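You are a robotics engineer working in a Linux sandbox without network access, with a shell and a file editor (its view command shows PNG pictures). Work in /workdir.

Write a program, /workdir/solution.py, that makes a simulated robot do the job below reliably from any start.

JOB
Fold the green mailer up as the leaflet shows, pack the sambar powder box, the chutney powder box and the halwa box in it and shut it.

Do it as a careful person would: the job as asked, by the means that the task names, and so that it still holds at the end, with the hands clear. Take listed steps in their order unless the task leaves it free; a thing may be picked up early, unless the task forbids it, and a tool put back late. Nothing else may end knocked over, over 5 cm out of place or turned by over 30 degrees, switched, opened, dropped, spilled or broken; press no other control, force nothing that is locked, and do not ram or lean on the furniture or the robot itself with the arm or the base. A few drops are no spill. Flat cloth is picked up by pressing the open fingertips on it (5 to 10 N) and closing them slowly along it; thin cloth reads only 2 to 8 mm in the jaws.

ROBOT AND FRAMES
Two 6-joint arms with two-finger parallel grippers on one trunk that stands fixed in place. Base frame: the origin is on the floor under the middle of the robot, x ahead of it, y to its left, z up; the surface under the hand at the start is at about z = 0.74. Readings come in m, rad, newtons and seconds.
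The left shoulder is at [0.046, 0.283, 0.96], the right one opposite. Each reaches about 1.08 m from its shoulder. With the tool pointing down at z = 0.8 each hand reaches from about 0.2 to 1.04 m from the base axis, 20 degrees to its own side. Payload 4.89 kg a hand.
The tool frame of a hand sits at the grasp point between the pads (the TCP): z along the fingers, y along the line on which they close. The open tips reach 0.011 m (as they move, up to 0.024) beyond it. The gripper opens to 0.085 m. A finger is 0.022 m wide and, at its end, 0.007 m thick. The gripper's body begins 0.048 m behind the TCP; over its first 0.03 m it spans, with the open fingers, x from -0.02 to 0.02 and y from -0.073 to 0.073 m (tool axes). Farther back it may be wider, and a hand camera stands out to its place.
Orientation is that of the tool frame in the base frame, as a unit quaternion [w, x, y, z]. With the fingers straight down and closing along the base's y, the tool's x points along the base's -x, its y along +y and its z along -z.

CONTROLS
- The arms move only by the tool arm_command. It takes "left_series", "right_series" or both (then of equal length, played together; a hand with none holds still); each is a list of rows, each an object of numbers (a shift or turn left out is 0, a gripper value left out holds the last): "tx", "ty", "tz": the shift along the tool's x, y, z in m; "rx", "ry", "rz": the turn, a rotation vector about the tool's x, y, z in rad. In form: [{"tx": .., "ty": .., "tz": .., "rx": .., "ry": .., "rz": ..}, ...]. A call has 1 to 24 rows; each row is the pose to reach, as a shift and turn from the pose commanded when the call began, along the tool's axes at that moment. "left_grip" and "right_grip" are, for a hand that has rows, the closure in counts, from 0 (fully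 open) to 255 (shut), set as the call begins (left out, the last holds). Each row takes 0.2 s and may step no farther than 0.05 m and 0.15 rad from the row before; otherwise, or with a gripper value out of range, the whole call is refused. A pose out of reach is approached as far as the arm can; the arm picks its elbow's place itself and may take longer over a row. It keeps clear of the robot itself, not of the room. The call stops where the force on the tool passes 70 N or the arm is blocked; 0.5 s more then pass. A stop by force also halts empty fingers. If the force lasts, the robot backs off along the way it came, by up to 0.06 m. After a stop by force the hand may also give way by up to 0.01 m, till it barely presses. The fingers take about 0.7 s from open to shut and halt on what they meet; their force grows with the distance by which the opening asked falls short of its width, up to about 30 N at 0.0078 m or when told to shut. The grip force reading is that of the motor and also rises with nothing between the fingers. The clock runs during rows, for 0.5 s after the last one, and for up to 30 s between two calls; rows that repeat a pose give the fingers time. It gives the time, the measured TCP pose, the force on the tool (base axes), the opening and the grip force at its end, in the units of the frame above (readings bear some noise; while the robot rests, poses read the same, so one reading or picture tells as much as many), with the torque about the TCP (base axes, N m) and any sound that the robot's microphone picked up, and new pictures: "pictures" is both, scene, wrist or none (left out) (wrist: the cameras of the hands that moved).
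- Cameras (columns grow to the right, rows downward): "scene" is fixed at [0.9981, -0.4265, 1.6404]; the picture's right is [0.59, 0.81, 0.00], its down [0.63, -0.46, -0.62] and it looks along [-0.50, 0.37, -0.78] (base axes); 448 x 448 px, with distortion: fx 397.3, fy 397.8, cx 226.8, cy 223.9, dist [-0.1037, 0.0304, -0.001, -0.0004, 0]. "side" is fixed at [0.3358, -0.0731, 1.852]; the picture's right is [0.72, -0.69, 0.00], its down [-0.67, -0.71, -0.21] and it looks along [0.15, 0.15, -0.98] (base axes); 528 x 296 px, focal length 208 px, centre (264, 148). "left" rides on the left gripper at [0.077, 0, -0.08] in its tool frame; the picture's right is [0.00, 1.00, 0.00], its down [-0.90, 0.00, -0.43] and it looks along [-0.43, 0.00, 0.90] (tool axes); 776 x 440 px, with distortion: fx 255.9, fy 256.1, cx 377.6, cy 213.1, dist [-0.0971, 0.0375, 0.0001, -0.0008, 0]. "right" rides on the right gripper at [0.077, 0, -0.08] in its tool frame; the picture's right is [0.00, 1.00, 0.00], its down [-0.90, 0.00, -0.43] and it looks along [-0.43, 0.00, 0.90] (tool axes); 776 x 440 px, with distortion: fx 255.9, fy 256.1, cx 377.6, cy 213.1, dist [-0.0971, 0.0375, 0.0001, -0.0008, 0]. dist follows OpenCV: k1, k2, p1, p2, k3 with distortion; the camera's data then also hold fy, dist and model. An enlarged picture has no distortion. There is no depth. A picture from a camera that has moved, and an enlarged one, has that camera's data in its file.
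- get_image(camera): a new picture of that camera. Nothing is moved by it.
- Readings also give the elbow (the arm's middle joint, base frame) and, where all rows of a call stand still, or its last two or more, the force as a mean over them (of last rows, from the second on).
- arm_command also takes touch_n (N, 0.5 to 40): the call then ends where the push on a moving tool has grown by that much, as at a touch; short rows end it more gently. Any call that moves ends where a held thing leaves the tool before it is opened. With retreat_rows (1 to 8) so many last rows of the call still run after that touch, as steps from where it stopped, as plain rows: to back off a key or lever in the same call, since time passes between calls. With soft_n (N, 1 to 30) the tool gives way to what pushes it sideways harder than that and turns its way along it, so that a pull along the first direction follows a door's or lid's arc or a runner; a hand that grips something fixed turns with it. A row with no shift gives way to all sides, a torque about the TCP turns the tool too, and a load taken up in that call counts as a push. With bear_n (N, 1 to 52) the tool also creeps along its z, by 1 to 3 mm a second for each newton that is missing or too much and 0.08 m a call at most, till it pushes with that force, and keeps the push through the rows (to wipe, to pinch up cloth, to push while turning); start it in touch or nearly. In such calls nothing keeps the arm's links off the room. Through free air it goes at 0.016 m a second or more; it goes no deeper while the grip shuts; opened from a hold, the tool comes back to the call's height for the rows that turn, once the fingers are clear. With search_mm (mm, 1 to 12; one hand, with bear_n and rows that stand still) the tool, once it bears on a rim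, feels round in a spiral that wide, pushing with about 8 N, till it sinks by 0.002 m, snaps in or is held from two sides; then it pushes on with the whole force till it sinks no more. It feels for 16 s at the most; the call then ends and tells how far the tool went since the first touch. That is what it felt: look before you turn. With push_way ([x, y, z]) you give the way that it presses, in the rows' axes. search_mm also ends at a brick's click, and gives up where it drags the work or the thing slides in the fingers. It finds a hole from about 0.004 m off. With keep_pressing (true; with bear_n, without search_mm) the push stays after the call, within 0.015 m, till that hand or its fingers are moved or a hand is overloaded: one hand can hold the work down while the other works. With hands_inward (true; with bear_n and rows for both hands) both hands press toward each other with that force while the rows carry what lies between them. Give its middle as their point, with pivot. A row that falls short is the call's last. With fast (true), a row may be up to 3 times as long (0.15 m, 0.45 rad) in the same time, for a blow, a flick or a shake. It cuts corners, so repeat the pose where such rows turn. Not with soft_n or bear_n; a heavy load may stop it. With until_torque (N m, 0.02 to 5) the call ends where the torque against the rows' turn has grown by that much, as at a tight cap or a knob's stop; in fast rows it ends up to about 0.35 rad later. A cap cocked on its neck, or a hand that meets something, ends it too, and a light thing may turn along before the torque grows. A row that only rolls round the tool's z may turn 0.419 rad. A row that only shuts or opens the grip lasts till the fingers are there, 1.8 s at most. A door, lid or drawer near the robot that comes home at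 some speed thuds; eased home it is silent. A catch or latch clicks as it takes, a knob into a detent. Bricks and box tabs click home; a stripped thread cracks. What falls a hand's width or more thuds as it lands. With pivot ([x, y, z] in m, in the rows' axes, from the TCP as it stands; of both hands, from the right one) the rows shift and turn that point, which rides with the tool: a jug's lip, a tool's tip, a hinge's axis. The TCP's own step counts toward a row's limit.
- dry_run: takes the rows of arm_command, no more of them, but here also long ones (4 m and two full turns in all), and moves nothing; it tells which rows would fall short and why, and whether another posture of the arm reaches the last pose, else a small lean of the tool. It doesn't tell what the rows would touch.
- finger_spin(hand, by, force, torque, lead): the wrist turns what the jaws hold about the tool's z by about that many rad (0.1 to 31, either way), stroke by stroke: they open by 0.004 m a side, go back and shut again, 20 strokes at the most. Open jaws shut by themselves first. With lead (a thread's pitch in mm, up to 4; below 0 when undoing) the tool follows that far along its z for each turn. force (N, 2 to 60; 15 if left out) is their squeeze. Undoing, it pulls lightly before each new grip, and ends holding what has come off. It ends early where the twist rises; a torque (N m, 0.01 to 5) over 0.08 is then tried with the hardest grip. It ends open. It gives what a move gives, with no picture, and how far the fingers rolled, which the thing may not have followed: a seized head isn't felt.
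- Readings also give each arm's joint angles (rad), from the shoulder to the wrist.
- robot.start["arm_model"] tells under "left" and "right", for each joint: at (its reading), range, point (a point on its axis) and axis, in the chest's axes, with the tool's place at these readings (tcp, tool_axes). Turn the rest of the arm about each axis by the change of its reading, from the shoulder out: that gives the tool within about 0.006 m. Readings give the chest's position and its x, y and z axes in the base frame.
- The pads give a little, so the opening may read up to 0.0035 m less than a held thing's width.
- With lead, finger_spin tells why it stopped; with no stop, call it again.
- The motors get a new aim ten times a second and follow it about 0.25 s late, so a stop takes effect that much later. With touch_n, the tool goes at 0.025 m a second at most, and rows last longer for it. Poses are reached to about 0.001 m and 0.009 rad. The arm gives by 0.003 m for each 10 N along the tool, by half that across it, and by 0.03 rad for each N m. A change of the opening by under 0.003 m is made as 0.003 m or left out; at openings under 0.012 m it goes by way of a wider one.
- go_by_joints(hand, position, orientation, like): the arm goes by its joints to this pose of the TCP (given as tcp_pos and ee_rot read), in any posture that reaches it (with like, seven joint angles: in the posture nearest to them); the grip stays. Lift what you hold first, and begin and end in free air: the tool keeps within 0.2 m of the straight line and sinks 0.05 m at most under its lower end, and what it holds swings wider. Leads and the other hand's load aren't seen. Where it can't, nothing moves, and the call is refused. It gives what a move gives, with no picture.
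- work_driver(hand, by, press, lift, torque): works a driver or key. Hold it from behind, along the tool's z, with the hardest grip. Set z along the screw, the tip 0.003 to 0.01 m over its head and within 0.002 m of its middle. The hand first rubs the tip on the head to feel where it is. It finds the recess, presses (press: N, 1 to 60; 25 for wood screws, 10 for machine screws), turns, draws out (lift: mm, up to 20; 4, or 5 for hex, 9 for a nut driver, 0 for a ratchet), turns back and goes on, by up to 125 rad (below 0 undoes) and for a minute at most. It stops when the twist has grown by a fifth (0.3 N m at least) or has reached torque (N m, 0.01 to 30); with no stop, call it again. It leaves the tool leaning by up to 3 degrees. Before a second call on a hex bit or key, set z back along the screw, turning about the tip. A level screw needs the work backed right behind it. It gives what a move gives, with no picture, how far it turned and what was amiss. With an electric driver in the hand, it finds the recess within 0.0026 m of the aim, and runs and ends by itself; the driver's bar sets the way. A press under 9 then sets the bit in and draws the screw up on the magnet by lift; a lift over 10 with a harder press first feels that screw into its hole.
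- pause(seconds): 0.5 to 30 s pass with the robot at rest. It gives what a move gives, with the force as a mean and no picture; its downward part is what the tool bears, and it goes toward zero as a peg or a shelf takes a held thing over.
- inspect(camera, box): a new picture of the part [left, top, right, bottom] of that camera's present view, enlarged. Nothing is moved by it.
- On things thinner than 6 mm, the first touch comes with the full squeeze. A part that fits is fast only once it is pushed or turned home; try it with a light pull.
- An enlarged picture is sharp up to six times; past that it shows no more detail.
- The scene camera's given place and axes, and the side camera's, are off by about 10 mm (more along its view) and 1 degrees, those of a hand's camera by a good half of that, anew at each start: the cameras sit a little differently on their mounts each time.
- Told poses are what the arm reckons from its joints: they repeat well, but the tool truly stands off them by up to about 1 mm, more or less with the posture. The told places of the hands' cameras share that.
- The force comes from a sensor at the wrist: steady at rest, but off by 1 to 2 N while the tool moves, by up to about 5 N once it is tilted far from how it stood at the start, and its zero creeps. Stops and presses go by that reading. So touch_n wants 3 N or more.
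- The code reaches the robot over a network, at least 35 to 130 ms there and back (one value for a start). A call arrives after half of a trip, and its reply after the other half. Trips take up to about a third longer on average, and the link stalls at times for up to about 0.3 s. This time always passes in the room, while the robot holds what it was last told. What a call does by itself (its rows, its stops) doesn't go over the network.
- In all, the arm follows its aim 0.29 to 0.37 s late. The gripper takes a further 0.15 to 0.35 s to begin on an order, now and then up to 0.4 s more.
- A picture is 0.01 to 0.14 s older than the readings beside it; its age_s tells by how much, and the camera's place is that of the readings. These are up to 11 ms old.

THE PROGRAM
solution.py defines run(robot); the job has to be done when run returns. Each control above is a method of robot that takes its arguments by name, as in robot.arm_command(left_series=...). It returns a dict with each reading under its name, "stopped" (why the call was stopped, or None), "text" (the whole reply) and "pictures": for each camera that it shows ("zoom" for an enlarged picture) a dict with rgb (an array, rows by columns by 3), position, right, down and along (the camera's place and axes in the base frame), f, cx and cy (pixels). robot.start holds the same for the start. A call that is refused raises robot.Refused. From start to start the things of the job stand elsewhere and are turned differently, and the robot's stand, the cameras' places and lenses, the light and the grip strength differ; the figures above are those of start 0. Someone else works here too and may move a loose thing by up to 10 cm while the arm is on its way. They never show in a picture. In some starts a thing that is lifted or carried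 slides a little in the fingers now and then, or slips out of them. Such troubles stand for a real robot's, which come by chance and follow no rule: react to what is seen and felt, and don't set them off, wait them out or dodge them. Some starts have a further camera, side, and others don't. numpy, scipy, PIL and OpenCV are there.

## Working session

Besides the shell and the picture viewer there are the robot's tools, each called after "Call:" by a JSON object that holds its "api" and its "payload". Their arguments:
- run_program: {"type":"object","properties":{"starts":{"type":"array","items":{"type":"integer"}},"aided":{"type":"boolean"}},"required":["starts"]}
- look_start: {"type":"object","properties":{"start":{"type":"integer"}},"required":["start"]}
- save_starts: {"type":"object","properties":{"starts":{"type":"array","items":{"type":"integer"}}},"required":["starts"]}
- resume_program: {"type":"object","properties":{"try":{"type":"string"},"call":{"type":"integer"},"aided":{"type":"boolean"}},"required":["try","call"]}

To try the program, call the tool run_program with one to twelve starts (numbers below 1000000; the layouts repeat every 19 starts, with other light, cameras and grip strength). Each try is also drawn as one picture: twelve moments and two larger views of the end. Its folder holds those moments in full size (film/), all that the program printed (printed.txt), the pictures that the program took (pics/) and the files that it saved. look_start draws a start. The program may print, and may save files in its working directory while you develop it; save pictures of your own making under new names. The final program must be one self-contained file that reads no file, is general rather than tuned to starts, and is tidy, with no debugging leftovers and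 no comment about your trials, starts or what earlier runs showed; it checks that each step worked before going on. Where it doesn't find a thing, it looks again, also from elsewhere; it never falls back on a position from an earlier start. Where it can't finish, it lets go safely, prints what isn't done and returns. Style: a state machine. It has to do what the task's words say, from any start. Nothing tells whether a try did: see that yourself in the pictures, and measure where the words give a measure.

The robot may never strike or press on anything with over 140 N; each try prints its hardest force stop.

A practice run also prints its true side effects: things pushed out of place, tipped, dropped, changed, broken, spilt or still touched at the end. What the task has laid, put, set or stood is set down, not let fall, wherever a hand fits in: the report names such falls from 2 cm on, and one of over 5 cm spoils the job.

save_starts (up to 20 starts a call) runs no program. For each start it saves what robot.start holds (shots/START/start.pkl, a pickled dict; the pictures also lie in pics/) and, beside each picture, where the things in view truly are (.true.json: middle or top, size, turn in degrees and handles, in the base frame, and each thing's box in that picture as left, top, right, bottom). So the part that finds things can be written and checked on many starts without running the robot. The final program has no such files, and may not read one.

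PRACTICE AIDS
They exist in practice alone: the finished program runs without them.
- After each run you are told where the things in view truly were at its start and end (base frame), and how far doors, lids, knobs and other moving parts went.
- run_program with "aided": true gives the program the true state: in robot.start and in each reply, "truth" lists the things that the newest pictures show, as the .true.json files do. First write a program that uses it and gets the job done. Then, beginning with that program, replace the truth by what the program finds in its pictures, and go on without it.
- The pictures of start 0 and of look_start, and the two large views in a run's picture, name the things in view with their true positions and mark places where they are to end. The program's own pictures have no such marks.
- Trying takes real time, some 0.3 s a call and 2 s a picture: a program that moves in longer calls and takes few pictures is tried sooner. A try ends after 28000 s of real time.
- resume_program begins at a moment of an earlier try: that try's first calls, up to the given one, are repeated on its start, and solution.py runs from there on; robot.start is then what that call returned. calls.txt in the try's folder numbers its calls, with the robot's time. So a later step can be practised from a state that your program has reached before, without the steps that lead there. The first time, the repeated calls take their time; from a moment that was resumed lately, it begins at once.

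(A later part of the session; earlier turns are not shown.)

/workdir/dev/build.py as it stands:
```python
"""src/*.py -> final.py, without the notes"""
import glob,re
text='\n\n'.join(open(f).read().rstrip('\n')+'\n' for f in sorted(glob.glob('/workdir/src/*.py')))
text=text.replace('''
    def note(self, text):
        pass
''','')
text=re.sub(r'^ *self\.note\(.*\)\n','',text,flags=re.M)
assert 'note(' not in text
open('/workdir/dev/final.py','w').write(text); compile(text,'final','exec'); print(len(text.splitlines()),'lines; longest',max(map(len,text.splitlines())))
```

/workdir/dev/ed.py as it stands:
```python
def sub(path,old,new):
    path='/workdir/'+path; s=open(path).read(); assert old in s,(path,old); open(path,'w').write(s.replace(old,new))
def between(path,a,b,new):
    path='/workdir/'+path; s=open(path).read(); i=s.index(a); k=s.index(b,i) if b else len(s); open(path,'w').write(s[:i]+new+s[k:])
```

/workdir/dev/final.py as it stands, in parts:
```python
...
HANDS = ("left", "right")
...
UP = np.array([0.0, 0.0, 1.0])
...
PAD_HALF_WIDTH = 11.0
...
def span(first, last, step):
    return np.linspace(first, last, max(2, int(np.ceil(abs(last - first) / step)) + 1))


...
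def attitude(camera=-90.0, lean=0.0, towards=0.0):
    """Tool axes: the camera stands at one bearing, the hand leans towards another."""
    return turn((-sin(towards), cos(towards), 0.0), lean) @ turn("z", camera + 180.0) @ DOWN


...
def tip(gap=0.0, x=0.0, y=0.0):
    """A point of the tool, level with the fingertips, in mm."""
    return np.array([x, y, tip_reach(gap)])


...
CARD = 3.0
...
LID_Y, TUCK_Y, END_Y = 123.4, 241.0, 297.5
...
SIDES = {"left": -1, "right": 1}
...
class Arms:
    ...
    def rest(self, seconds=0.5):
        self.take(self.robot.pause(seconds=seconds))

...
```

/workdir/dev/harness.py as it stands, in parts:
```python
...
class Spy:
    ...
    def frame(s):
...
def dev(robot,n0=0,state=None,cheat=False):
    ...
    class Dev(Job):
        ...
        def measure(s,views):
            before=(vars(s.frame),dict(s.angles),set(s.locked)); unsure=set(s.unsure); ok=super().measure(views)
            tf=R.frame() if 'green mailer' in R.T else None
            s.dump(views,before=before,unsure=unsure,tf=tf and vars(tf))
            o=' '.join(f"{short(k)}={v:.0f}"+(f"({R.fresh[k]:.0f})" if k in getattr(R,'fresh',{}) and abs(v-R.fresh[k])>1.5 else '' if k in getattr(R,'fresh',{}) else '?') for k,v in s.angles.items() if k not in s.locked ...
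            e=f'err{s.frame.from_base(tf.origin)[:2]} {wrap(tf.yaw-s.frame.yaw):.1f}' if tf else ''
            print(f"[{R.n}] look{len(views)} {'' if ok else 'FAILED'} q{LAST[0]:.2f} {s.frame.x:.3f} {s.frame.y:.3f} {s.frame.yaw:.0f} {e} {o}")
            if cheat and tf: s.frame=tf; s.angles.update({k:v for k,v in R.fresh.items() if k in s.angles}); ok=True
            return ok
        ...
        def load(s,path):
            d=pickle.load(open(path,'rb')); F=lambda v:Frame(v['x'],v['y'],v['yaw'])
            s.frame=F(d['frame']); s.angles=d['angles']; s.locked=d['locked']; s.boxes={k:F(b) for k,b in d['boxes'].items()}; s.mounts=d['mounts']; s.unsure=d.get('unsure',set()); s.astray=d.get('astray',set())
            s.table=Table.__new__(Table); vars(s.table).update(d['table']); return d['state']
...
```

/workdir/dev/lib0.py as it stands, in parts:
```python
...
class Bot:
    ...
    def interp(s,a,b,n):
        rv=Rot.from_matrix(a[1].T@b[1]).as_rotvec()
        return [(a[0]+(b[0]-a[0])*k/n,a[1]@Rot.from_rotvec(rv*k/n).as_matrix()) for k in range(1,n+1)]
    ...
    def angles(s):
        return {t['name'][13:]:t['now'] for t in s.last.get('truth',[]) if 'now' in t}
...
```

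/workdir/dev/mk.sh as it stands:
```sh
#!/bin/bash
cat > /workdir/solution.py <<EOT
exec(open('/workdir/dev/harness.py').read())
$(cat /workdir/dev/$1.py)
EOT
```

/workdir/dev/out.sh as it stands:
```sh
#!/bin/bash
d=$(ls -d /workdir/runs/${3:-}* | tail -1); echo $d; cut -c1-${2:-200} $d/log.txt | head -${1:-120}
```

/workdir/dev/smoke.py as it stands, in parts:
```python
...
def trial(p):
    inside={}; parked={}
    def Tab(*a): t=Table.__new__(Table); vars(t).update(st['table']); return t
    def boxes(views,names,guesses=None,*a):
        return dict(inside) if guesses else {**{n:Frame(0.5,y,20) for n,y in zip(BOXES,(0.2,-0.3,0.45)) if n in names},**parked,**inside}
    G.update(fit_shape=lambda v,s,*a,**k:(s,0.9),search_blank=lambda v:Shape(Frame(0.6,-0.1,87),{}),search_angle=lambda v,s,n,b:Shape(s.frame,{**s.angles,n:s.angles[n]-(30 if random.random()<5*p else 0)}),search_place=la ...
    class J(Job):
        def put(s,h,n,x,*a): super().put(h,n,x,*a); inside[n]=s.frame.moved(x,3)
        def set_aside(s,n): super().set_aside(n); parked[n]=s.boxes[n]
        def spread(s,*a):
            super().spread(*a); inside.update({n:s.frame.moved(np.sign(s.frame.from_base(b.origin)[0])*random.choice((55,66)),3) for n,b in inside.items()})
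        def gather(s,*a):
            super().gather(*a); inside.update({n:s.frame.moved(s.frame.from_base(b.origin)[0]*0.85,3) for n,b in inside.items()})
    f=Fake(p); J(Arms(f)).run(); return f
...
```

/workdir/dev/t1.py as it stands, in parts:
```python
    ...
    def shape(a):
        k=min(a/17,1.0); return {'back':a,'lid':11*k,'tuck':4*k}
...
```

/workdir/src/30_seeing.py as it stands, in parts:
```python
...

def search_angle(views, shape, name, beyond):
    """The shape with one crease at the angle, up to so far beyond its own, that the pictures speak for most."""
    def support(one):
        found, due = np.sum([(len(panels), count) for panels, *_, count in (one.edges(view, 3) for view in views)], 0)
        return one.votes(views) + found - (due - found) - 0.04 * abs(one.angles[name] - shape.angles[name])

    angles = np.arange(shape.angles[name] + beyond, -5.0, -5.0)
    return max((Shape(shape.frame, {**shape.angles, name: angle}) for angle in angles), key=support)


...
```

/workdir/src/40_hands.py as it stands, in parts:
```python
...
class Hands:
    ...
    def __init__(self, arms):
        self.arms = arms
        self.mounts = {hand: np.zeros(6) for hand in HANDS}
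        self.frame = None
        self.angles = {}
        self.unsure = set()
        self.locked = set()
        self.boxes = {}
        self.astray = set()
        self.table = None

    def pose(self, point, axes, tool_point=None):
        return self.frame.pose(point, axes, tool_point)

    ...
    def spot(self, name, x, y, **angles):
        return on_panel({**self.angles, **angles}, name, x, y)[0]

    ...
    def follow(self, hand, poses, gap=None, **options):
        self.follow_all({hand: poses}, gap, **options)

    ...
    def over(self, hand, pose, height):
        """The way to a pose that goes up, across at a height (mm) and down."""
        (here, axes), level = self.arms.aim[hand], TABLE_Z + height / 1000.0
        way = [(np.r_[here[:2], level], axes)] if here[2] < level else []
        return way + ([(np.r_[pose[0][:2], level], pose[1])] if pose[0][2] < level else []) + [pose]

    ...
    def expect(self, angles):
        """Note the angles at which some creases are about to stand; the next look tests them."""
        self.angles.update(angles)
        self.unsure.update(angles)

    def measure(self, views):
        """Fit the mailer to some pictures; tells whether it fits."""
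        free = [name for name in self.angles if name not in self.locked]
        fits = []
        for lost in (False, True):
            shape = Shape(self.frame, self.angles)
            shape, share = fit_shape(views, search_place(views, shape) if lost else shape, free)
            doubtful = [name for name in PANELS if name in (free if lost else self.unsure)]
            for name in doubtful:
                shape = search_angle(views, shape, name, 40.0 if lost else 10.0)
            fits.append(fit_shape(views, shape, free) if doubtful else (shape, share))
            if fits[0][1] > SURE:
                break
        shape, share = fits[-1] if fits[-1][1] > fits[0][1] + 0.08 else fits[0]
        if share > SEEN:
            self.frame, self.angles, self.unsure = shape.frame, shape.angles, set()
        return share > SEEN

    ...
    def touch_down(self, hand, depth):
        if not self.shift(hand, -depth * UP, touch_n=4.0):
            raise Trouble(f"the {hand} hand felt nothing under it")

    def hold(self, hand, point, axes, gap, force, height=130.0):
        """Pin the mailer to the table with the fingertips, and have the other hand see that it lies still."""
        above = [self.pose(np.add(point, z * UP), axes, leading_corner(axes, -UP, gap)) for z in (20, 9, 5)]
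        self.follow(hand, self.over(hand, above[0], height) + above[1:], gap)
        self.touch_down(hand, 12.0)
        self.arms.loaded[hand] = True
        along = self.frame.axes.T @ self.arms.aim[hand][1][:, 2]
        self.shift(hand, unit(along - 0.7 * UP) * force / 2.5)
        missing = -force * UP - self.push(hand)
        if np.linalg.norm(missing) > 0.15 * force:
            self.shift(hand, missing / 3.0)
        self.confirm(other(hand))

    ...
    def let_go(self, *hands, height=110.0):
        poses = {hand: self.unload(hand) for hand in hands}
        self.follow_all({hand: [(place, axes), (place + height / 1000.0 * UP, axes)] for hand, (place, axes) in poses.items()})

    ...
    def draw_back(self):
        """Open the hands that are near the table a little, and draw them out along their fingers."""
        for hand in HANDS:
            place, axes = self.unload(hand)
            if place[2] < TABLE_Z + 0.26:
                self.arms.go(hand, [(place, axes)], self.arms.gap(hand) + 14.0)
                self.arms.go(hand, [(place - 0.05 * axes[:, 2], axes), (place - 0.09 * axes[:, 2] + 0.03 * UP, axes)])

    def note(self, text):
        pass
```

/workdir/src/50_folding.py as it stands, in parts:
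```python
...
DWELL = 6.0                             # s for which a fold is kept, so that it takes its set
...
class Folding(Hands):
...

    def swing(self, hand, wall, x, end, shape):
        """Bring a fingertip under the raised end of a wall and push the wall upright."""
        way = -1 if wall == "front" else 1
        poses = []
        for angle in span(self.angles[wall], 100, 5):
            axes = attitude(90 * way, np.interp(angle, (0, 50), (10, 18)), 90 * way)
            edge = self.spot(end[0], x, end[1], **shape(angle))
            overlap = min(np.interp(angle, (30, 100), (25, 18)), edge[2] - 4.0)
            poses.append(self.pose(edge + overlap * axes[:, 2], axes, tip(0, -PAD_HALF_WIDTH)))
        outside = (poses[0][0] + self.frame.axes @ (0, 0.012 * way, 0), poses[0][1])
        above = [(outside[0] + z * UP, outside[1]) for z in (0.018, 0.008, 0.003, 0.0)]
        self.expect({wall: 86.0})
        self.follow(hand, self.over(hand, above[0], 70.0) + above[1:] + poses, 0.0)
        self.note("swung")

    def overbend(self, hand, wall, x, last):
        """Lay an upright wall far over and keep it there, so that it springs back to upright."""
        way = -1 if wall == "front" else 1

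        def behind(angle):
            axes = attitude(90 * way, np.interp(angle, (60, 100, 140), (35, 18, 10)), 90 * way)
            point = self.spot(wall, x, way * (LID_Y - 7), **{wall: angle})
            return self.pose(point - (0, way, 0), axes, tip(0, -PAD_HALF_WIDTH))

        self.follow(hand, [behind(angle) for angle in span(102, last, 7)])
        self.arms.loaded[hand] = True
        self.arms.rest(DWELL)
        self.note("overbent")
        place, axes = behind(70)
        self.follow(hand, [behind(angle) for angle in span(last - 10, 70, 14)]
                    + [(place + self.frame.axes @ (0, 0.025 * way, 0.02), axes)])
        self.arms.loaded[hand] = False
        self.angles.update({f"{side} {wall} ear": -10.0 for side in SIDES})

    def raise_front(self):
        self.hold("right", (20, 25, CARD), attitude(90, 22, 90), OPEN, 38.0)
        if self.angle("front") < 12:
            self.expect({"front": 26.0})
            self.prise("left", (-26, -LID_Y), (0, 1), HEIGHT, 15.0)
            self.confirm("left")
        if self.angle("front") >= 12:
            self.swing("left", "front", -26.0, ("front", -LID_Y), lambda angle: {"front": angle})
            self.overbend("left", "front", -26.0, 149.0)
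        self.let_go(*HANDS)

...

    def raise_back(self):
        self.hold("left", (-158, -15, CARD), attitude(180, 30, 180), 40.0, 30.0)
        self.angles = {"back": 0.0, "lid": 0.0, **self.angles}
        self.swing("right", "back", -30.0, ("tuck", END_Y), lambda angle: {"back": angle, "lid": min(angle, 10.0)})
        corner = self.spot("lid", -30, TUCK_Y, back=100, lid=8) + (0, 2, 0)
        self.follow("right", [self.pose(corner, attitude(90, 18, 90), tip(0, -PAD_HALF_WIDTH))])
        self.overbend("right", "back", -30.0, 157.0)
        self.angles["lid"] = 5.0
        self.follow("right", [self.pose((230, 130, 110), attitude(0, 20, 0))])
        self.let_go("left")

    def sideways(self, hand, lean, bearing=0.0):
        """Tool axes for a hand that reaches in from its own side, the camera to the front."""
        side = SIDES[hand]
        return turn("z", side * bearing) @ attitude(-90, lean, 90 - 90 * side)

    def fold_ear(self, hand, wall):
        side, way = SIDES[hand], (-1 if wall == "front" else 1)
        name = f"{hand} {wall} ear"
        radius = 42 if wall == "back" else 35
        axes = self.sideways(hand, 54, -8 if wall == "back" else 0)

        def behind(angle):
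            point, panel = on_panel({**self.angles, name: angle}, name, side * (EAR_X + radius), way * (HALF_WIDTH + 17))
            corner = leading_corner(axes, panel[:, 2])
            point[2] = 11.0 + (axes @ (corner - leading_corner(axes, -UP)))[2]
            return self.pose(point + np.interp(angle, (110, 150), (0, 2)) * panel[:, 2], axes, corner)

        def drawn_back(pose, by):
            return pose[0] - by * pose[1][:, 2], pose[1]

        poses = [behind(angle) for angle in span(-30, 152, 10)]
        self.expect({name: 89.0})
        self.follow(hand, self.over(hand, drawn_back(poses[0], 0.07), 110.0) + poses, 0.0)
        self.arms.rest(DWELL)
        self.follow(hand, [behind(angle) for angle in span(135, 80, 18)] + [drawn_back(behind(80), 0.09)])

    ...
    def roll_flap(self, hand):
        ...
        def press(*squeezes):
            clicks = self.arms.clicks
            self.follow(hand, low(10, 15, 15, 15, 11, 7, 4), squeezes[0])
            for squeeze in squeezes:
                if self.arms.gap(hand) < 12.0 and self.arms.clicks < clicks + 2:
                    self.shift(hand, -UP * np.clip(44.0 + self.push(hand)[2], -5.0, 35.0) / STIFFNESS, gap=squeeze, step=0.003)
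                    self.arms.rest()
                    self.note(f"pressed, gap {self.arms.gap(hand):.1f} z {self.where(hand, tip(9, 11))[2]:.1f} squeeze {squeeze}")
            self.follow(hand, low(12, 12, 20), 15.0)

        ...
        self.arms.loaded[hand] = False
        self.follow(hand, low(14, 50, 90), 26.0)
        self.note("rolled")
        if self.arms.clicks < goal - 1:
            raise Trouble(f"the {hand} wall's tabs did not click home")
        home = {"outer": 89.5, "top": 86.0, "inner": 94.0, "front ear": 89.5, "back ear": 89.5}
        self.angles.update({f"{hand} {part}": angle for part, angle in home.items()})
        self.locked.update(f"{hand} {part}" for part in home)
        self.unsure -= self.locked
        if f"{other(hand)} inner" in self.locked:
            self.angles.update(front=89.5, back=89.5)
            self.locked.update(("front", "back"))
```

View /workdir/runs/049_start2/film.png

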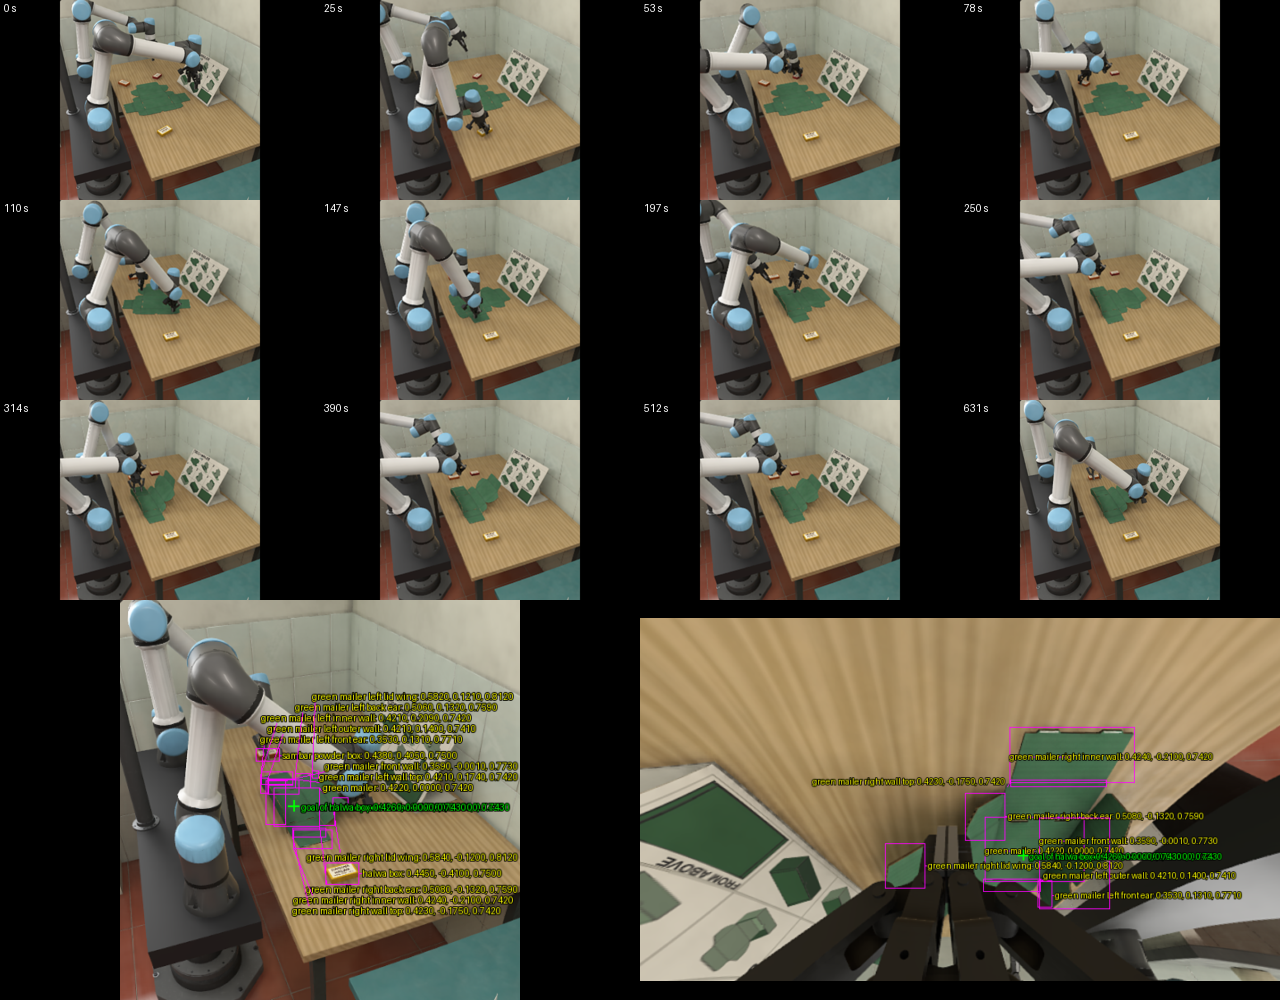

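```bash
cd /workdir && ls runs/049_start2 runs/049_start2/film; sed -n 160,170p runs/049_start2/calls.txt | cut -c1-300; grep -h "overbent" runs/04[5-8]*/log.txt | grep "back=1" | cut -c1-150
```

```text
runs/049_start2:
calls.txt
film
film.png
log.txt
look161.pkl
look174.pkl
look184.pkl
look191.pkl
look204.pkl
look211.pkl
look224.pkl
look231.pkl
look244.pkl
look251.pkl
look264.pkl
look271.pkl
look284.pkl
look291.pkl
look304.pkl
look311.pkl
look324.pkl
look331.pkl
pics
printed.txt
solution.py
state154.pkl
state174.pkl
state184.pkl
state204.pkl
state224.pkl
state244.pkl
state264.pkl
state284.pkl
state304.pkl
state324.pkl

runs/049_start2/film:
00_0s.png
01_25s.png
02_53s.png
03_78s.png
04_110s.png
05_147s.png
06_197s.png
07_250s.png
08_314s.png
09_390s.png
10_512s.png
11_631s.png
160 259.5 s pause
161 259.5 s get_image
162 265.1 s arm_command
163 270.8 s arm_command
164 271.9 s arm_command
165 273.4 s arm_command
166 274.9 s arm_command
167 276.4 s arm_command
168 278.8 s arm_command
169 280.2 s arm_command
170 285.7 s arm_command
[145] overbent | L[-1.3 -2.6 29.8] R[0.6 5.5 6. ] | d[-0.4 -1.1] -0.3 t0 | back=146 front=85 LBE=-23 lid=4 RBE=-23 tuck=24
[128] overbent | L[-0.7 -3.4 30.7] R[1.3 6.8 7. ] | d[-0.1 -0.6] -0.2 t0 | back=147 front=84 LBE=-25 lid=4 RBE=-25 tuck=24
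[192] overbent | L[-0.8 -2.5 31.3] R[1.4 4.2 6.8] | d[-0.1 -0.1] 0.1 t0 | back=146 front=85 LBE=-22 lid=3 RBE=-22 tuck=24
[130] overbent | L[-1.6 -3.1 32. ] R[1.7 5.5 6. ] | d[0.2 1. ] -0.1 t0 | back=145 front=85 LBE=-20 lid=2 RBE=-20 tuck=24
[135] overbent | L[-1.2 -2.7 30.9] R[2.7 5.  5.9] | d[-0.6 -1.2] 0.0 t0 | back=145 front=86 LBE=-21 LFE=-12 lid=8 RBE=-21 tuck=23
[113] overbent | L[-0.4 -0.6 28.9] R[0.3 5.6 6.7] | d[ 0.7 -0.7] -0.1 t0 | back=145 front=84 LBE=-21 lid=2 RBE=-21 tuck=25
[134] overbent | L[ 0.8 -3.2 30.5] R[-0.1  4.4  6.8] | d[1.  0.5] -0.4 t0 | back=146 front=85 LBE=-23 lid=6 RBE=-23 tuck=23
[166] overbent | L[ 0.1 -2.  32.3] R[0.  6.4 6.6] | d[ 0.6 -0.4] -0.1 t0 | back=147 front=85 LBE=-25 lid=2 RBE=-25 tuck=25
[117] overbent | L[ 0.  -3.  29.6] R[-0.6  5.9  7.1] | d[-0.3 -0.2] -0.3 t0 | back=146 front=85 LBE=-23 lid=3 RBE=-23 tuck=24
[144] overbent | L[ 0.2 -2.4 29.7] R[-0.6  4.9  7. ] | d[-0.3  0.1] -0.4 t0 | back=146 front=85 LBE=-22 lid=8 RBE=-22 tuck=23
[175] overbent | L[-0.9 -2.2 31.5] R[-0.3  4.6  7.5] | d[-0.9 -0.4] 0.2 t0 | back=144 front=85 LBE=-19 lid=6 RBE=-19 tuck=24
```

```bash
cd /workdir && cat > /tmp/p5.py <<'EOF'
exec(open('/workdir/dev/ed.py').read())
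F='src/50_folding.py'
between(F,'    def swing(self','    def raise_front','''    def swing(self, hand, wall, x, end, shape):
        """Bring a fingertip under the raised end of a wall and push the wall upright."""
        way = -1 if wall == "front" else 1
        poses = []
        for angle in span(self.angles[wall], 100, 5):
            axes = attitude(90 * way, np.interp(angle, (0, 50), (10, 18)), 90 * way)
            edge = self.spot(end[0], x, end[1], **shape(angle))
            overlap = min(np.interp(angle, (30, 100), (25, 18)), edge[2] - 4.0)
            poses.append(self.pose(edge + overlap * axes[:, 2], axes, tip(0, -PAD_HALF_WIDTH)))
        outside = (poses[0][0] + self.frame.axes @ (0, 0.012 * way, 0), poses[0][1])
        above = [(outside[0] + z * UP, outside[1]) for z in (0.018, 0.008, 0.003, 0.0)]
        way_in = self.over(hand, above[0], self.spot(end[0], x, end[1])[2] + 50.0)
        self.expect({wall: 86.0})
        self.follow(hand, way_in + above[1:] + poses, 0.0)
        self.note("swung")

    def overbend(self, hand, wall, x, end, last):
        """Lay an upright wall far over and keep it there, so that it springs back to upright."""
        way = -1 if wall == "front" else 1

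        def behind(angle):
            axes = attitude(90 * way, np.interp(angle, (60, 100, 140), (35, 18, 10)), 90 * way)
            point = self.spot(end[0], x, end[1], **{wall: angle})
            return self.pose(point - (0, way, 0), axes, tip(0, -PAD_HALF_WIDTH))

        self.follow(hand, [behind(angle) for angle in span(102, last, 7)])
        self.arms.loaded[hand] = True
        self.arms.rest(DWELL)
        self.note("overbent")
        place, axes = behind(70)
        self.follow(hand, [behind(angle) for angle in span(last - 10, 70, 14)]
                    + [(place + self.frame.axes @ (0, 0.025 * way, 0.02), axes)])
        self.arms.loaded[hand] = False
        self.angles.update({f"{side} {wall} ear": -10.0 for side in SIDES})

''')
sub(F,'self.overbend("left", "front", -26.0, 149.0)','self.overbend("left", "front", -26.0, ("front", 7 - LID_Y), 149.0)')
between(F,'    def raise_back','    def sideways','''    def raise_back(self):
        self.hold("left", (-158, -15, CARD), attitude(180, 30, 180), 40.0, 30.0)
        back, lid = (self.angles.setdefault(name, 0.0) for name in ("back", "lid"))
        self.swing("right", "back", -30.0, ("tuck", END_Y),
                   lambda angle: {"back": angle, "lid": min(lid + angle - back, max(lid, 10.0))})
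        corner = self.spot("lid", -30, TUCK_Y, back=100, lid=8) + (0, 2, 0)
        self.follow("right", [self.pose(corner, attitude(90, 18, 90), tip(0, -PAD_HALF_WIDTH))])
        self.angles["lid"] = 0.0
        self.overbend("right", "back", -30.0, ("lid", LID_Y + 9), 157.0)
        self.angles["lid"] = 3.0
        self.follow("right", [self.pose((230, 130, 110), attitude(0, 20, 0))])
        self.let_go("left")

''')
sub('src/30_seeing.py','np.arange(shape.angles[name] + beyond, -5.0, -5.0)','np.arange(shape.angles[name] + beyond, min(shape.angles[name], 0.0) - 2.5, -5.0)')
H='src/40_hands.py'
sub(H,'''        self.frame = None
''','''        self.frame = None
        self.holder = None
''')
sub(H,'''        self.touch_down(hand, 12.0)
        self.arms.loaded[hand] = True
''','''        self.touch_down(hand, 12.0)
        self.holder, self.arms.loaded[hand] = hand, True
''')
sub(H,'''        self.arms.rest()
        self.arms.loaded[hand] = True
        self.note(f"pinched''','''        self.arms.rest()
        self.holder, self.arms.loaded[hand] = hand, True
        self.note(f"pinched''')
sub(H,'''        """Open the hands that are near the table a little, and draw them out along their fingers."""
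        for hand in HANDS:
''','''        """Open the hands that are near the table a little, and draw them out along their fingers, the holding one last."""
        for hand in sorted(HANDS, key=lambda hand: hand == self.holder):
''')
EOF
python /tmp/p5.py && python dev/smoke.py && bash dev/mk.sh t5
```

```text
1575 lines; longest 132
The mailer is folded, packed and shut.
429 calls 612 s
The mailer is folded, packed and shut. | The mailer is folded, packed and shut. | The mailer is folded, packed and shut. | The mailer is folded, packed and shut. | The mailer is folded, packed and shut. | The mailer is folded, packed and shut. | 
```

Call:
{"api": "resume_program", "payload": {"try": "runs/048_start2", "call": 154, "aided": true}}

```text
start 2: the program ran to its end; ended at 633 s after 165 calls; force stops 0; side effects: none; picture: runs/050_start2/film.png
truly, at the start (base frame, m): green mailer middle [0.497, -0.027, 0.741], turned -2.0 degrees; sambar powder box middle [0.336, 0.333, 0.75], turned -56.0 degrees; green mailer inside top [0.497, -0.023, 0.743], turned -2.0 degrees; chutney powder box middle [0.631, 0.344, 0.75], turned -142.0 degrees; halwa box middle [0.428, -0.35, 0.75], turned 19.0 degrees; green mailer tuck flap middle [0.507, 0.243, 0.741], turned to -0.0 degrees (shut 90.0, open 0.0); green mailer lid middle [0.504, 0.156, 0.741], turned to -0.0 degrees (shut 90.0, open 0.0); green mailer right lid wing middle [0.624, 0.152, 0.741], turned to 0.0 degrees (shut 90.0, open 0.0); green mailer right front ear middle [0.626, -0.122, 0.741], turned to -0.0 degrees (shut 90.0, open 0.0); green mailer left lid wing middle [0.383, 0.161, 0.741], turned to 0.0 degrees (shut 90.0, open 0.0); green mailer back wall middle [0.5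, 0.066, 0.741], turned to -0.0 degrees (shut 90.0, open 0.0); green mailer right back ear middle [0.632, 0.059, 0.741], turned to 0.0 degrees (shut 90.0, open 0.0); green mailer front wall middle [0.494, -0.118, 0.741], turned to 0.0 degrees (shut 90.0, open 0.0); green mailer left back ear middle [0.369, 0.069, 0.741], turned to 0.0 degrees (shut 90.0, open 0.0); green mailer right outer wall middle [0.637, -0.031, 0.741], turned to -0.0 degrees (shut 90.0, open 0.0); green mailer right wall top middle [0.672, -0.033, 0.741], turned to 0.0 degrees (shut 90.0, open 0.0)
truly, at the end (base frame, m): green mailer middle [0.473, -0.003, 0.741], turned -92.0 degrees; sambar powder box middle [0.438, 0.405, 0.75], turned 0.0 degrees; green mailer inside top [0.477, -0.003, 0.743], turned -92.0 degrees; chutney powder box middle [0.63, 0.405, 0.75], turned 180.0 degrees; halwa box middle [0.445, -0.41, 0.75], turned 0.0 degrees; green mailer right inner wall middle [0.466, -0.212, 0.742], turned to 0.1 degrees (shut 90.0, open 0.0); green mailer right wall top middle [0.467, -0.177, 0.742], turned to -0.2 degrees (shut 90.0, open 0.0); green mailer right outer wall middle [0.468, -0.143, 0.742], turned to 0.1 degrees (shut 90.0, open 0.0); green mailer right lid wing middle [0.541, -0.125, 0.864], turned to 0.1 degrees (shut 90.0, open 0.0); green mailer right back ear middle [0.544, -0.134, 0.77], turned to -23.2 degrees (shut 90.0, open 0.0); green mailer front wall middle [0.41, -0.001, 0.773], turned to 85.3 degrees (shut 90.0, open 0.0); green mailer right front ear middle [0.433, -0.107, 0.774], turned to 89.2 degrees (shut 90.0, open 0.0); green mailer left front ear middle [0.409, 0.131, 0.771], turned to -10.0 degrees (shut 90.0, open 0.0); green mailer lid middle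 [0.545, -0.005, 0.863], turned to 5.1 degrees (shut 90.0, open 0.0); green mailer left lid wing middle [0.548, 0.116, 0.864], turned to 0.1 degrees (shut 90.0, open 0.0); green mailer tuck flap middle [0.537, -0.004, 0.947], turned to 25.0 degrees (shut 90.0, open 0.0)
truly, parts that move: green mailer tuck flap turns from 90 (shut) to 0 (open) degrees: -0 at the start, -0 to 33.1 on the way, 25 at the end; green mailer lid turns from 90 (shut) to 0 (open) degrees: -0 at the start, -0 to 16.3 on the way, 5.1 at the end; green mailer right lid wing turns from 90 (shut) to 0 (open) degrees: 0 at the start, 0 to 0.3 on the way, 0.1 at the end; green mailer right front ear turns from 90 (shut) to 0 (open) degrees: -0 at the start, -10.3 to 152.3 on the way, 89.2 at the end; green mailer left lid wing turns from 90 (shut) to 0 (open) degrees: 0 at the start, 0 to 0.4 on the way, 0.1 at the end; green mailer back wall turns from 90 (shut) to 0 (open) degrees: -0 at the start, -0.1 to 153.4 on the way, 82.1 at the end; green mailer right back ear turns from 90 (shut) to 0 (open) degrees: 0 at the start, -48.3 to 0.1 on the way, -23.2 at the end; green mailer front wall turns from 90 (shut) to 0 (open) degrees: 0 at the start, 0 to 90 on the way, 85.3 at the end
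```

```bash
cd /workdir && bash dev/out.sh 80 200
```

```text
/workdir/runs/050_start2
== back at call 154, 252 s
[161] look1  q0.95 0.414 0.001 -91 err[0.3 1.7] 0.1 front=85 tuck=23? LFE=-9 RFE=-10
[163] swung | L[ 0.9 -2.  32.1] R[-0.9  0.3  0.7] | d[0.2 0.5] 0.2 t0 | back=98 front=85 lid=16 tuck=33
[166] overbent | L[ 0.7 -2.5 31.8] R[1.2 5.4 9.1] | d[0.1 0.1] 0.1 t0 | back=153 front=73 LBE=-48 lid=4 RBE=-48 tuck=25
[174] look2  q0.75 0.414 0.001 -91 err[-0.1  0.8] 0.3 front=92(73) tuck=25 LFE=-5(-10) RFE=-1(-10) back=89? lid=7 LBE=-22 RBE=-20
== back at call 174, 292 s
== ears at call 174, 292 s
[177] pinched 2.9 | L[-0.6 -0.   0.9] R[ 0.4  0.5 -0.9] | d[0.5 0.7] -0.0 t0 | back=88 front=90 LBE=-21 lid=6 tuck=25
[181] look1  q0.75 0.469 -0.001 -90 err[-0.4  1.5] 0.3 front=90 tuck=27 LFE=-5(-10) RFE=-1(-10) back=85 lid=7 LBE=-22 RBE=-22?
[195] look2  q0.83 0.470 0.000 -90 err[0.2 0.8] 0.4 front=78(85) tuck=26 LFE=-5(-10) RFE=89 back=81? lid=7 LBE=-24(-21) RBE=73(-22)
== ears at call 195, 348 s
[198] pinched 2.9 | L[-0.1 -0.7  0.4] R[ 1.2  0.4 -0.4] | d[0.9 1.2] 0.1 t0 | back=81 front=89 LBE=-21 lid=6 tuck=25
[201] look1  q0.78 0.470 -0.001 -90 err[-0.1  1.5] 0.2 front=90 tuck=26 LFE=-5(-10) RFE=90 back=80 lid=7(6) LBE=-24(-21) RBE=73?
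[211] look2  q0.83 0.470 -0.001 -91 err[0.1 0.7] 0.3 front=80(85) tuck=26 LFE=-5(-10) RFE=89 back=81? lid=7 LBE=-25(-21) RBE=73(-22)
== ears at call 211, 384 s
[214] pinched 2.9 | L[ 0.5 -1.   0.3] R[ 0.6 -0.1 -0.4] | d[0.2 0.8] 0.0 t0 | back=81 front=90 LBE=-21 lid=6 tuck=25
[217] look1  q0.79 0.469 -0.001 -91 err[-0.   1.8] 0.3 front=90 tuck=27(25) LFE=-5(-10) RFE=90 back=80 lid=7 LBE=-25(-21) RBE=73?
[227] look2  q0.85 0.470 -0.001 -91 err[-0.2  0.7] 0.4 front=79(85) tuck=26 LFE=-5(-10) RFE=89 back=81? lid=7(5) LBE=-24(-21) RBE=73(-23)
== ears at call 227, 419 s
[230] pinched 2.9 | L[ 0.1 -0.7  0.7] R[ 1.4  0.2 -0.5] | d[0.2 1.7] 0.4 t0 | back=81 front=90 LBE=-21 lid=5 tuck=25
[233] look1  q0.79 0.470 -0.002 -91 err[-0.3  1.7] 0.1 front=90 tuck=27 LFE=-5(-10) RFE=90 back=80 lid=7(5) LBE=-24(-21) RBE=73?
[243] look2  q0.83 0.471 -0.002 -91 err[0.4 0.6] 0.3 front=79(85) tuck=26 LFE=-5(-10) RFE=88 back=81? lid=7 LBE=-24(-21) RBE=74(-23)
== ears at call 243, 455 s
[246] pinched 2.9 | L[ 0.1 -1.2  0.4] R[ 0.2  0.  -0.2] | d[-0.1  1.2] 0.3 t1 | back=81 front=89 LBE=-21 lid=5 tuck=25
[249] look1  q0.77 0.470 -0.002 -91 err[-0.5  1.6] 0.2 front=90 tuck=26 LFE=-5(-10) RFE=90 back=80(81) lid=7(5) LBE=-24(-21) RBE=74?
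[259] look2  q0.84 0.471 -0.002 -91 err[0.4 0.4] 0.2 front=79(85) tuck=26 LFE=-5(-10) RFE=89 back=81? lid=7 LBE=-25(-21) RBE=74(-23)
== ears at call 259, 492 s
[262] pinched 2.9 | L[ 0.  -0.5  0.2] R[ 0.8  0.  -0.5] | d[0.5 0.4] 0.1 t0 | back=81 front=90 LBE=-21 lid=5 tuck=25
[265] look1  q0.76 0.470 -0.002 -91 err[-0.1  1.3] 0.1 front=90 tuck=26 LFE=-5(-10) RFE=90 back=80 lid=7(5) LBE=-25(-21) RBE=74?
[275] look2  q0.82 0.471 -0.001 -91 err[0.1 0.2] 0.3 front=79(85) tuck=26 LFE=-5(-10) RFE=88 back=81? lid=6 LBE=-24(-21) RBE=74(-23)
== ears at call 275, 529 s
[278] pinched 2.9 | L[-0.2 -0.9  0.2] R[ 0.6  0.1 -0.6] | d[0.  1.8] 0.0 t0 | back=81 front=90 LBE=-21 lid=5 tuck=25
[281] look1  q0.79 0.472 -0.001 -91 err[0.  1.2] 0.1 front=90 tuck=27(25) LFE=-5(-10) RFE=90 back=80 lid=7(5) LBE=-24(-21) RBE=74?
[291] look2  q0.83 0.472 -0.002 -91 err[0.3 0.6] 0.3 front=78(85) tuck=26 LFE=-5(-10) RFE=88 back=80? lid=7(5) LBE=-25(-21) RBE=74(-23)
== ears at call 291, 565 s
[294] pinched 2.9 | L[ 0.5 -1.3  0.5] R[ 0.5  0.6 -0.3] | d[0.5 0.9] 0.2 t0 | back=81 front=90 LBE=-21 lid=5 tuck=25
[297] look1  q0.78 0.471 -0.002 -91 err[-0.5  1.3] 0.1 front=90 tuck=26 LFE=-5(-10) RFE=90 back=79 lid=7(5) LBE=-25(-21) RBE=74?
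[307] look2  q0.83 0.472 -0.002 -92 err[0.1 0.6] 0.3 front=78(85) tuck=26 LFE=-5(-10) RFE=88 back=80? lid=7 LBE=-24(-21) RBE=73(-23)
== ears at call 307, 601 s
[310] pinched 2.9 | L[-0.1 -0.8  0.7] R[ 1.   0.3 -0.1] | d[-0.1  0.8] 0.1 t0 | back=80 front=90 LBE=-21 lid=5 tuck=25
[313] look1  q0.73 0.471 -0.002 -92 err[-0.2  1.6] 0.0 front=90 tuck=26 LFE=-6(-10) RFE=90 back=79 lid=7(5) LBE=-22 RBE=73?
Not done: folding the ears, rolling the side walls, packing the boxes, folding the lid's wings, shutting the lid
```

```bash
cd /workdir && cat > /tmp/p6.py <<'EOF'
exec(open('/workdir/dev/ed.py').read())
F='src/50_folding.py'
sub(F,'("lid", LID_Y + 9), 157.0)','("lid", LID_Y + 9), 152.0)')
sub(F,'''        poses = [behind(angle) for angle in span(-30, 152, 10)]
''','''        poses = [behind(angle) for angle in span(min(self.angle(name), -10.0) - 22, 152, 10)]
''')
sub(F,'''        self.unsure -= self.locked
''','''        self.unsure = {name: former for name, former in self.unsure.items() if name not in self.locked}
''')
S='src/30_seeing.py'
sub(S,'def search_angle(views, shape, name, beyond):','def search_angle(views, shape, name, lowest, beyond):')
sub(S,'''"""The shape with one crease at the angle, up to so far beyond its own, that the pictures speak for most."""''','''"""The shape with one crease at the angle, from the lowest to so far beyond its own, that the pictures speak for most."""''')
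sub(S,'np.arange(shape.angles[name] + beyond, min(shape.angles[name], 0.0) - 2.5, -5.0)','np.arange(shape.angles[name] + beyond, min(shape.angles[name], lowest, 0.0) - 2.5, -5.0)')
H='src/40_hands.py'
sub(H,'self.unsure = set()','self.unsure = {}')
sub(H,'''        self.angles.update(angles)
        self.unsure.update(angles)
''','''        self.unsure.update({name: self.angle(name) for name in angles})
        self.angles.update(angles)
''')
sub(H,'search_angle(views, shape, name, 40.0 if lost else 10.0)','search_angle(views, shape, name, self.unsure.get(name, 0.0), 40.0 if lost else 10.0)')
sub(H,'shape.frame, shape.angles, set()','shape.frame, shape.angles, {}')
sub('dev/harness.py',"s.unsure=d.get('unsure',set())","s.unsure=d['unsure'] if isinstance(d.get('unsure'),dict) else dict.fromkeys(d.get('unsure',()),0.)")
sub('dev/harness.py',"unsure=set(s.unsure)","unsure=dict(s.unsure)")
sub('dev/smoke.py','lambda v,s,n,b:','lambda v,s,n,l,b:')
EOF
python /tmp/p6.py && python dev/smoke.py 2 && bash dev/mk.sh t5
```

```text
1575 lines; longest 132
The mailer is folded, packed and shut.
416 calls 597 s
The mailer is folded, packed and shut. | The mailer is folded, packed and shut. | 
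```

Call:
{"api": "resume_program", "payload": {"try": "runs/048_start2", "call": 154, "aided": true}}

```text
start 2: the program ran to its end; ended at 506 s after 129 calls; force stops 0; side effects: none; picture: runs/051_start2/film.png
truly, at the start (base frame, m): green mailer middle [0.497, -0.027, 0.741], turned -2.0 degrees; sambar powder box middle [0.336, 0.333, 0.75], turned -56.0 degrees; green mailer inside top [0.497, -0.023, 0.743], turned -2.0 degrees; chutney powder box middle [0.631, 0.344, 0.75], turned -142.0 degrees; halwa box middle [0.428, -0.35, 0.75], turned 19.0 degrees; green mailer tuck flap middle [0.507, 0.243, 0.741], turned to -0.0 degrees (shut 90.0, open 0.0); green mailer lid middle [0.504, 0.156, 0.741], turned to -0.0 degrees (shut 90.0, open 0.0); green mailer right lid wing middle [0.624, 0.152, 0.741], turned to 0.0 degrees (shut 90.0, open 0.0); green mailer right front ear middle [0.626, -0.122, 0.741], turned to -0.0 degrees (shut 90.0, open 0.0); green mailer left lid wing middle [0.383, 0.161, 0.741], turned to 0.0 degrees (shut 90.0, open 0.0); green mailer back wall middle [0.5, 0.066, 0.741], turned to -0.0 degrees (shut 90.0, open 0.0); green mailer right back ear middle [0.632, 0.059, 0.741], turned to 0.0 degrees (shut 90.0, open 0.0); green mailer front wall middle [0.494, -0.118, 0.741], turned to 0.0 degrees (shut 90.0, open 0.0); green mailer left back ear middle [0.369, 0.069, 0.741], turned to 0.0 degrees (shut 90.0, open 0.0); green mailer right outer wall middle [0.637, -0.031, 0.741], turned to -0.0 degrees (shut 90.0, open 0.0); green mailer right wall top middle [0.672, -0.033, 0.741], turned to 0.0 degrees (shut 90.0, open 0.0)
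truly, at the end (base frame, m): green mailer middle [0.47, -0.001, 0.741], turned -91.0 degrees; sambar powder box middle [0.438, 0.405, 0.75], turned 0.0 degrees; green mailer inside top [0.474, -0.001, 0.743], turned -91.0 degrees; chutney powder box middle [0.63, 0.405, 0.75], turned 180.0 degrees; halwa box middle [0.445, -0.41, 0.75], turned 0.0 degrees; green mailer tuck flap middle [0.506, -0.002, 0.946], turned to 25.9 degrees (shut 90.0, open 0.0); green mailer right lid wing middle [0.524, -0.122, 0.864], turned to 0.2 degrees (shut 90.0, open 0.0); green mailer left lid wing middle [0.527, 0.118, 0.864], turned to 0.3 degrees (shut 90.0, open 0.0); green mailer lid middle [0.526, -0.002, 0.863], turned to 5.7 degrees (shut 90.0, open 0.0); green mailer right wall top middle [0.468, -0.106, 0.804], turned to 93.2 degrees (shut 90.0, open 0.0); green mailer left wall top middle [0.472, 0.104, 0.804], turned to 93.7 degrees (shut 90.0, open 0.0); green mailer right front ear middle [0.435, -0.106, 0.772], turned to 89.5 degrees (shut 90.0, open 0.0); green mailer left front ear middle [0.438, 0.105, 0.772], turned to 89.5 degrees (shut 90.0, open 0.0); green mailer right outer wall middle [0.468, -0.11, 0.773], turned to 89.6 degrees (shut 90.0, open 0.0); green mailer right inner wall middle [0.468, -0.103, 0.773], turned to 86.1 degrees (shut 90.0, open 0.0); green mailer left outer wall middle [0.472, 0.107, 0.773], turned to 89.6 degrees (shut 90.0, open 0.0)
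truly, parts that move: green mailer tuck flap turns from 90 (shut) to 0 (open) degrees: -0 at the start, -0 to 32.9 on the way, 25.9 at the end; green mailer lid turns from 90 (shut) to 0 (open) degrees: -0 at the start, -0 to 18.3 on the way, 5.7 at the end; green mailer right lid wing turns from 90 (shut) to 0 (open) degrees: 0 at the start, 0 to 0.3 on the way, 0.2 at the end; green mailer right front ear turns from 90 (shut) to 0 (open) degrees: -0 at the start, -10.3 to 154.3 on the way, 89.5 at the end; green mailer left lid wing turns from 90 (shut) to 0 (open) degrees: 0 at the start, 0 to 0.4 on the way, 0.3 at the end; green mailer back wall turns from 90 (shut) to 0 (open) degrees: -0 at the start, -0.1 to 148.6 on the way, 88 at the end; green mailer right back ear turns from 90 (shut) to 0 (open) degrees: 0 at the start, -12.6 to 145.4 on the way, 89.5 at the end; green mailer front wall turns from 90 (shut) to 0 (open) degrees: 0 at the start, 0 to 91.1 on the way, 90 at the end
```

```bash
cd /workdir && bash dev/out.sh 80 200
```

```text
/workdir/runs/051_start2
== back at call 154, 252 s
[161] look1  q0.95 0.414 0.000 -91 err[0.1 1.7] 0.1 front=85 tuck=23? LFE=-9 RFE=-10
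[163] swung | L[-1.8 -2.1 29.1] R[-0.5  0.2  0.6] | d[0.8 0.5] 0.2 t0 | back=98 front=85 lid=15 tuck=33
[166] overbent | L[-1.5 -2.4 29.5] R[0.7 6.5 8.2] | d[ 0.8 -0.3] -0.0 t0 | back=149 front=83 LBE=-30 lid=8 tuck=25
[174] look2  q0.90 0.414 -0.000 -91 err[-0.2  0.5] 0.3 front=82 tuck=26 LFE=-10 RFE=-8(-10) back=87? lid=7 LBE=-14 RBE=-13
== back at call 174, 293 s
== ears at call 174, 293 s
[177] pinched 2.9 | L[-0.1 -0.9  0.6] R[ 0.8  1.6 -0.3] | d[-0.1  1.9] 0.2 t0 | back=85 front=90 LBE=-13 lid=6 tuck=25
[181] look1  q0.75 0.470 -0.000 -90 err[-0.2  1.3] 0.2 front=90 tuck=27(25) LFE=-9 RFE=-8(-10) back=82 lid=6 LBE=-13 RBE=-14?
[195] look2  q0.84 0.471 -0.000 -90 err[0.1 0.2] 0.4 front=77(85) tuck=27 LFE=-10 RFE=90 back=79? lid=7 LBE=-14 RBE=85
== ears at call 195, 343 s
[198] pinched 2.9 | L[-1.2 -0.   1.1] R[ 0.9 -0.3 -0.2] | d[ 0.9 -0.1] -0.1 t0 | back=79 front=90 lid=6 RBE=85 tuck=25
[201] look1  q0.85 0.470 -0.002 -91 err[-0.9  0.4] 0.4 front=90 tuck=26? LFE=-10 RFE=90 back=77 lid=7 LBE=-14? RBE=85
[215] look2  q0.85 0.470 -0.001 -91 err[0.2 0.7] 0.2 front=77(86) tuck=26 LFE=90(88) RFE=90 back=77? lid=7 LBE=90 RBE=85
== ears at call 215, 390 s
== sides at call 215, 390 s
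[218] pinched 2.9 | L[ 0.5 -1.   0.2] R[ 0.6  0.3 -0.4] | d[-0.3  0.8] 0.1 t0 | back=78 front=90 lid=6 RBE=85
[221] look1  q0.74 0.469 -0.000 -91 err[0.1 1.5] 0.2 front=90 tuck=27? LFE=90(88) RFE=91 back=76 lid=7 LBE=90 RBE=85
[224] squared | L[ 0.1 -0.4  0.5] R[-0.8 -1.   0.1] | d[-0.2  0.6] 0.1 t0 | back=87 front=90 RBE=85
[230] upright | L[-0.7 -0.4  0. ] R[ 1.4 -0.4  0.4] | d[-0.6  0.6] -0.1 t0 | back=84 front=90 RI=6 RO=90 RT=6
[231] wiped | L[ 0.9 -0.8 -0.6] R[-0.6  0.1  1.8] | d[-0.4  0.5] 0.2 t0 | back=84 front=90 RI=49 RO=90 RT=90
  ~~ call 237 heard: click, click
[241] pressed, gap 9.6 z 7.1 squeeze 9.3 | L[ 1.5  0.4 -1. ] R[ 1.6 -1.  42.4] | d[0.  0.2] 0.0 t0 | back=88 front=90 RI=86 RO=90 RT=95
[243] rolled | L[ 0.3 -1.1  0.5] R[ 0.2  0.1 -1.1] | d[-0.1  0.2] 0.1 t0 | front=90 lid=5 RI=86 RO=90 RT=94
[249] look2  q0.86 0.470 -0.001 -91 err[0.1 0.3] 0.6 front=90? tuck=26 LFE=91(88) back=87? lid=7 LBE=90(88)
== sides at call 249, 455 s
[252] pinched 2.9 | L[-0.6 -0.1  1.3] R[0.1 0.2 0.5] | d[ 0.4 -0. ] 0.1 t0 | back=88 front=90 lid=5 RI=86 RO=90 RT=94
[255] look1  q0.89 0.470 -0.002 -91 err[-1.  -0.3] 0.4 front=90 tuck=26? LFE=89 back=87 lid=7 LBE=89
[261] upright | L[-1.1 -0.2  1.4] R[ 0.8 -0.6 -0.8] | d[ 0.3 -0.6] 0.1 t0 | front=90 LI=6 LO=90 LT=7 RI=86 RO=90 RT=94
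[262] wiped | L[ 0.8 -0.2  4. ] R[ 0.1  0.9 -0.9] | d[1.  1.1] -0.4 t0 | front=90 LI=38 LO=90 LT=100 RI=86 RO=90 RT=93
[269] pressed, gap 10.4 z 9.5 squeeze 8.3 | L[-1.2 -1.2 47.2] R[-1.7  1.4 -2.8] | d[ 0.5 -0.4] 0.4 t0 | front=90 LI=109 LO=90 LT=70 RI=86 RO=90 RT=93
  ~~ call 270 heard: click, click
[271] pressed, gap 9.6 z 7.2 squeeze 3.0 | L[-0.8 -0.7 47.3] R[-0.5 -1.5  0.1] | d[ 0.4 -0.7] 0.2 t0 | front=90 LI=87 LO=90 LT=93 RI=86 RO=90 RT=93
[275] pressed, gap 9.6 z 6.7 squeeze 9.3 | L[-0.2 -1.6 45.3] R[-1.8  0.3 -0.8] | d[ 0.5 -0.1] 0.4 t0 | front=90 LI=86 LO=90 LT=95 RI=86 RO=90 RT=93
[277] rolled | L[-1.2  0.1  1.4] R[-0.2 -0.4  0. ] | d[0.7 0.2] 0.1 t0 | front=90 LI=86 LO=90 LT=94 RI=86 RO=90 RT=93
[283] look2  q0.84 0.469 -0.002 -91 err[-0.4  0.5] 0.1 tuck=27 lid=5
== sides at call 283, 505 s
== pack at call 283, 505 s
EXIT
```

```bash
cd /workdir && sed -i 's/self.angles\["lid"\] = 3.0/self.angles["lid"] = 6.0/' src/50_folding.py && python dev/smoke.py 1 && bash dev/mk.sh t4
```

```text
1575 lines; longest 132
The mailer is folded, packed and shut.
429 calls 611 s
The mailer is folded, packed and shut. | 
```

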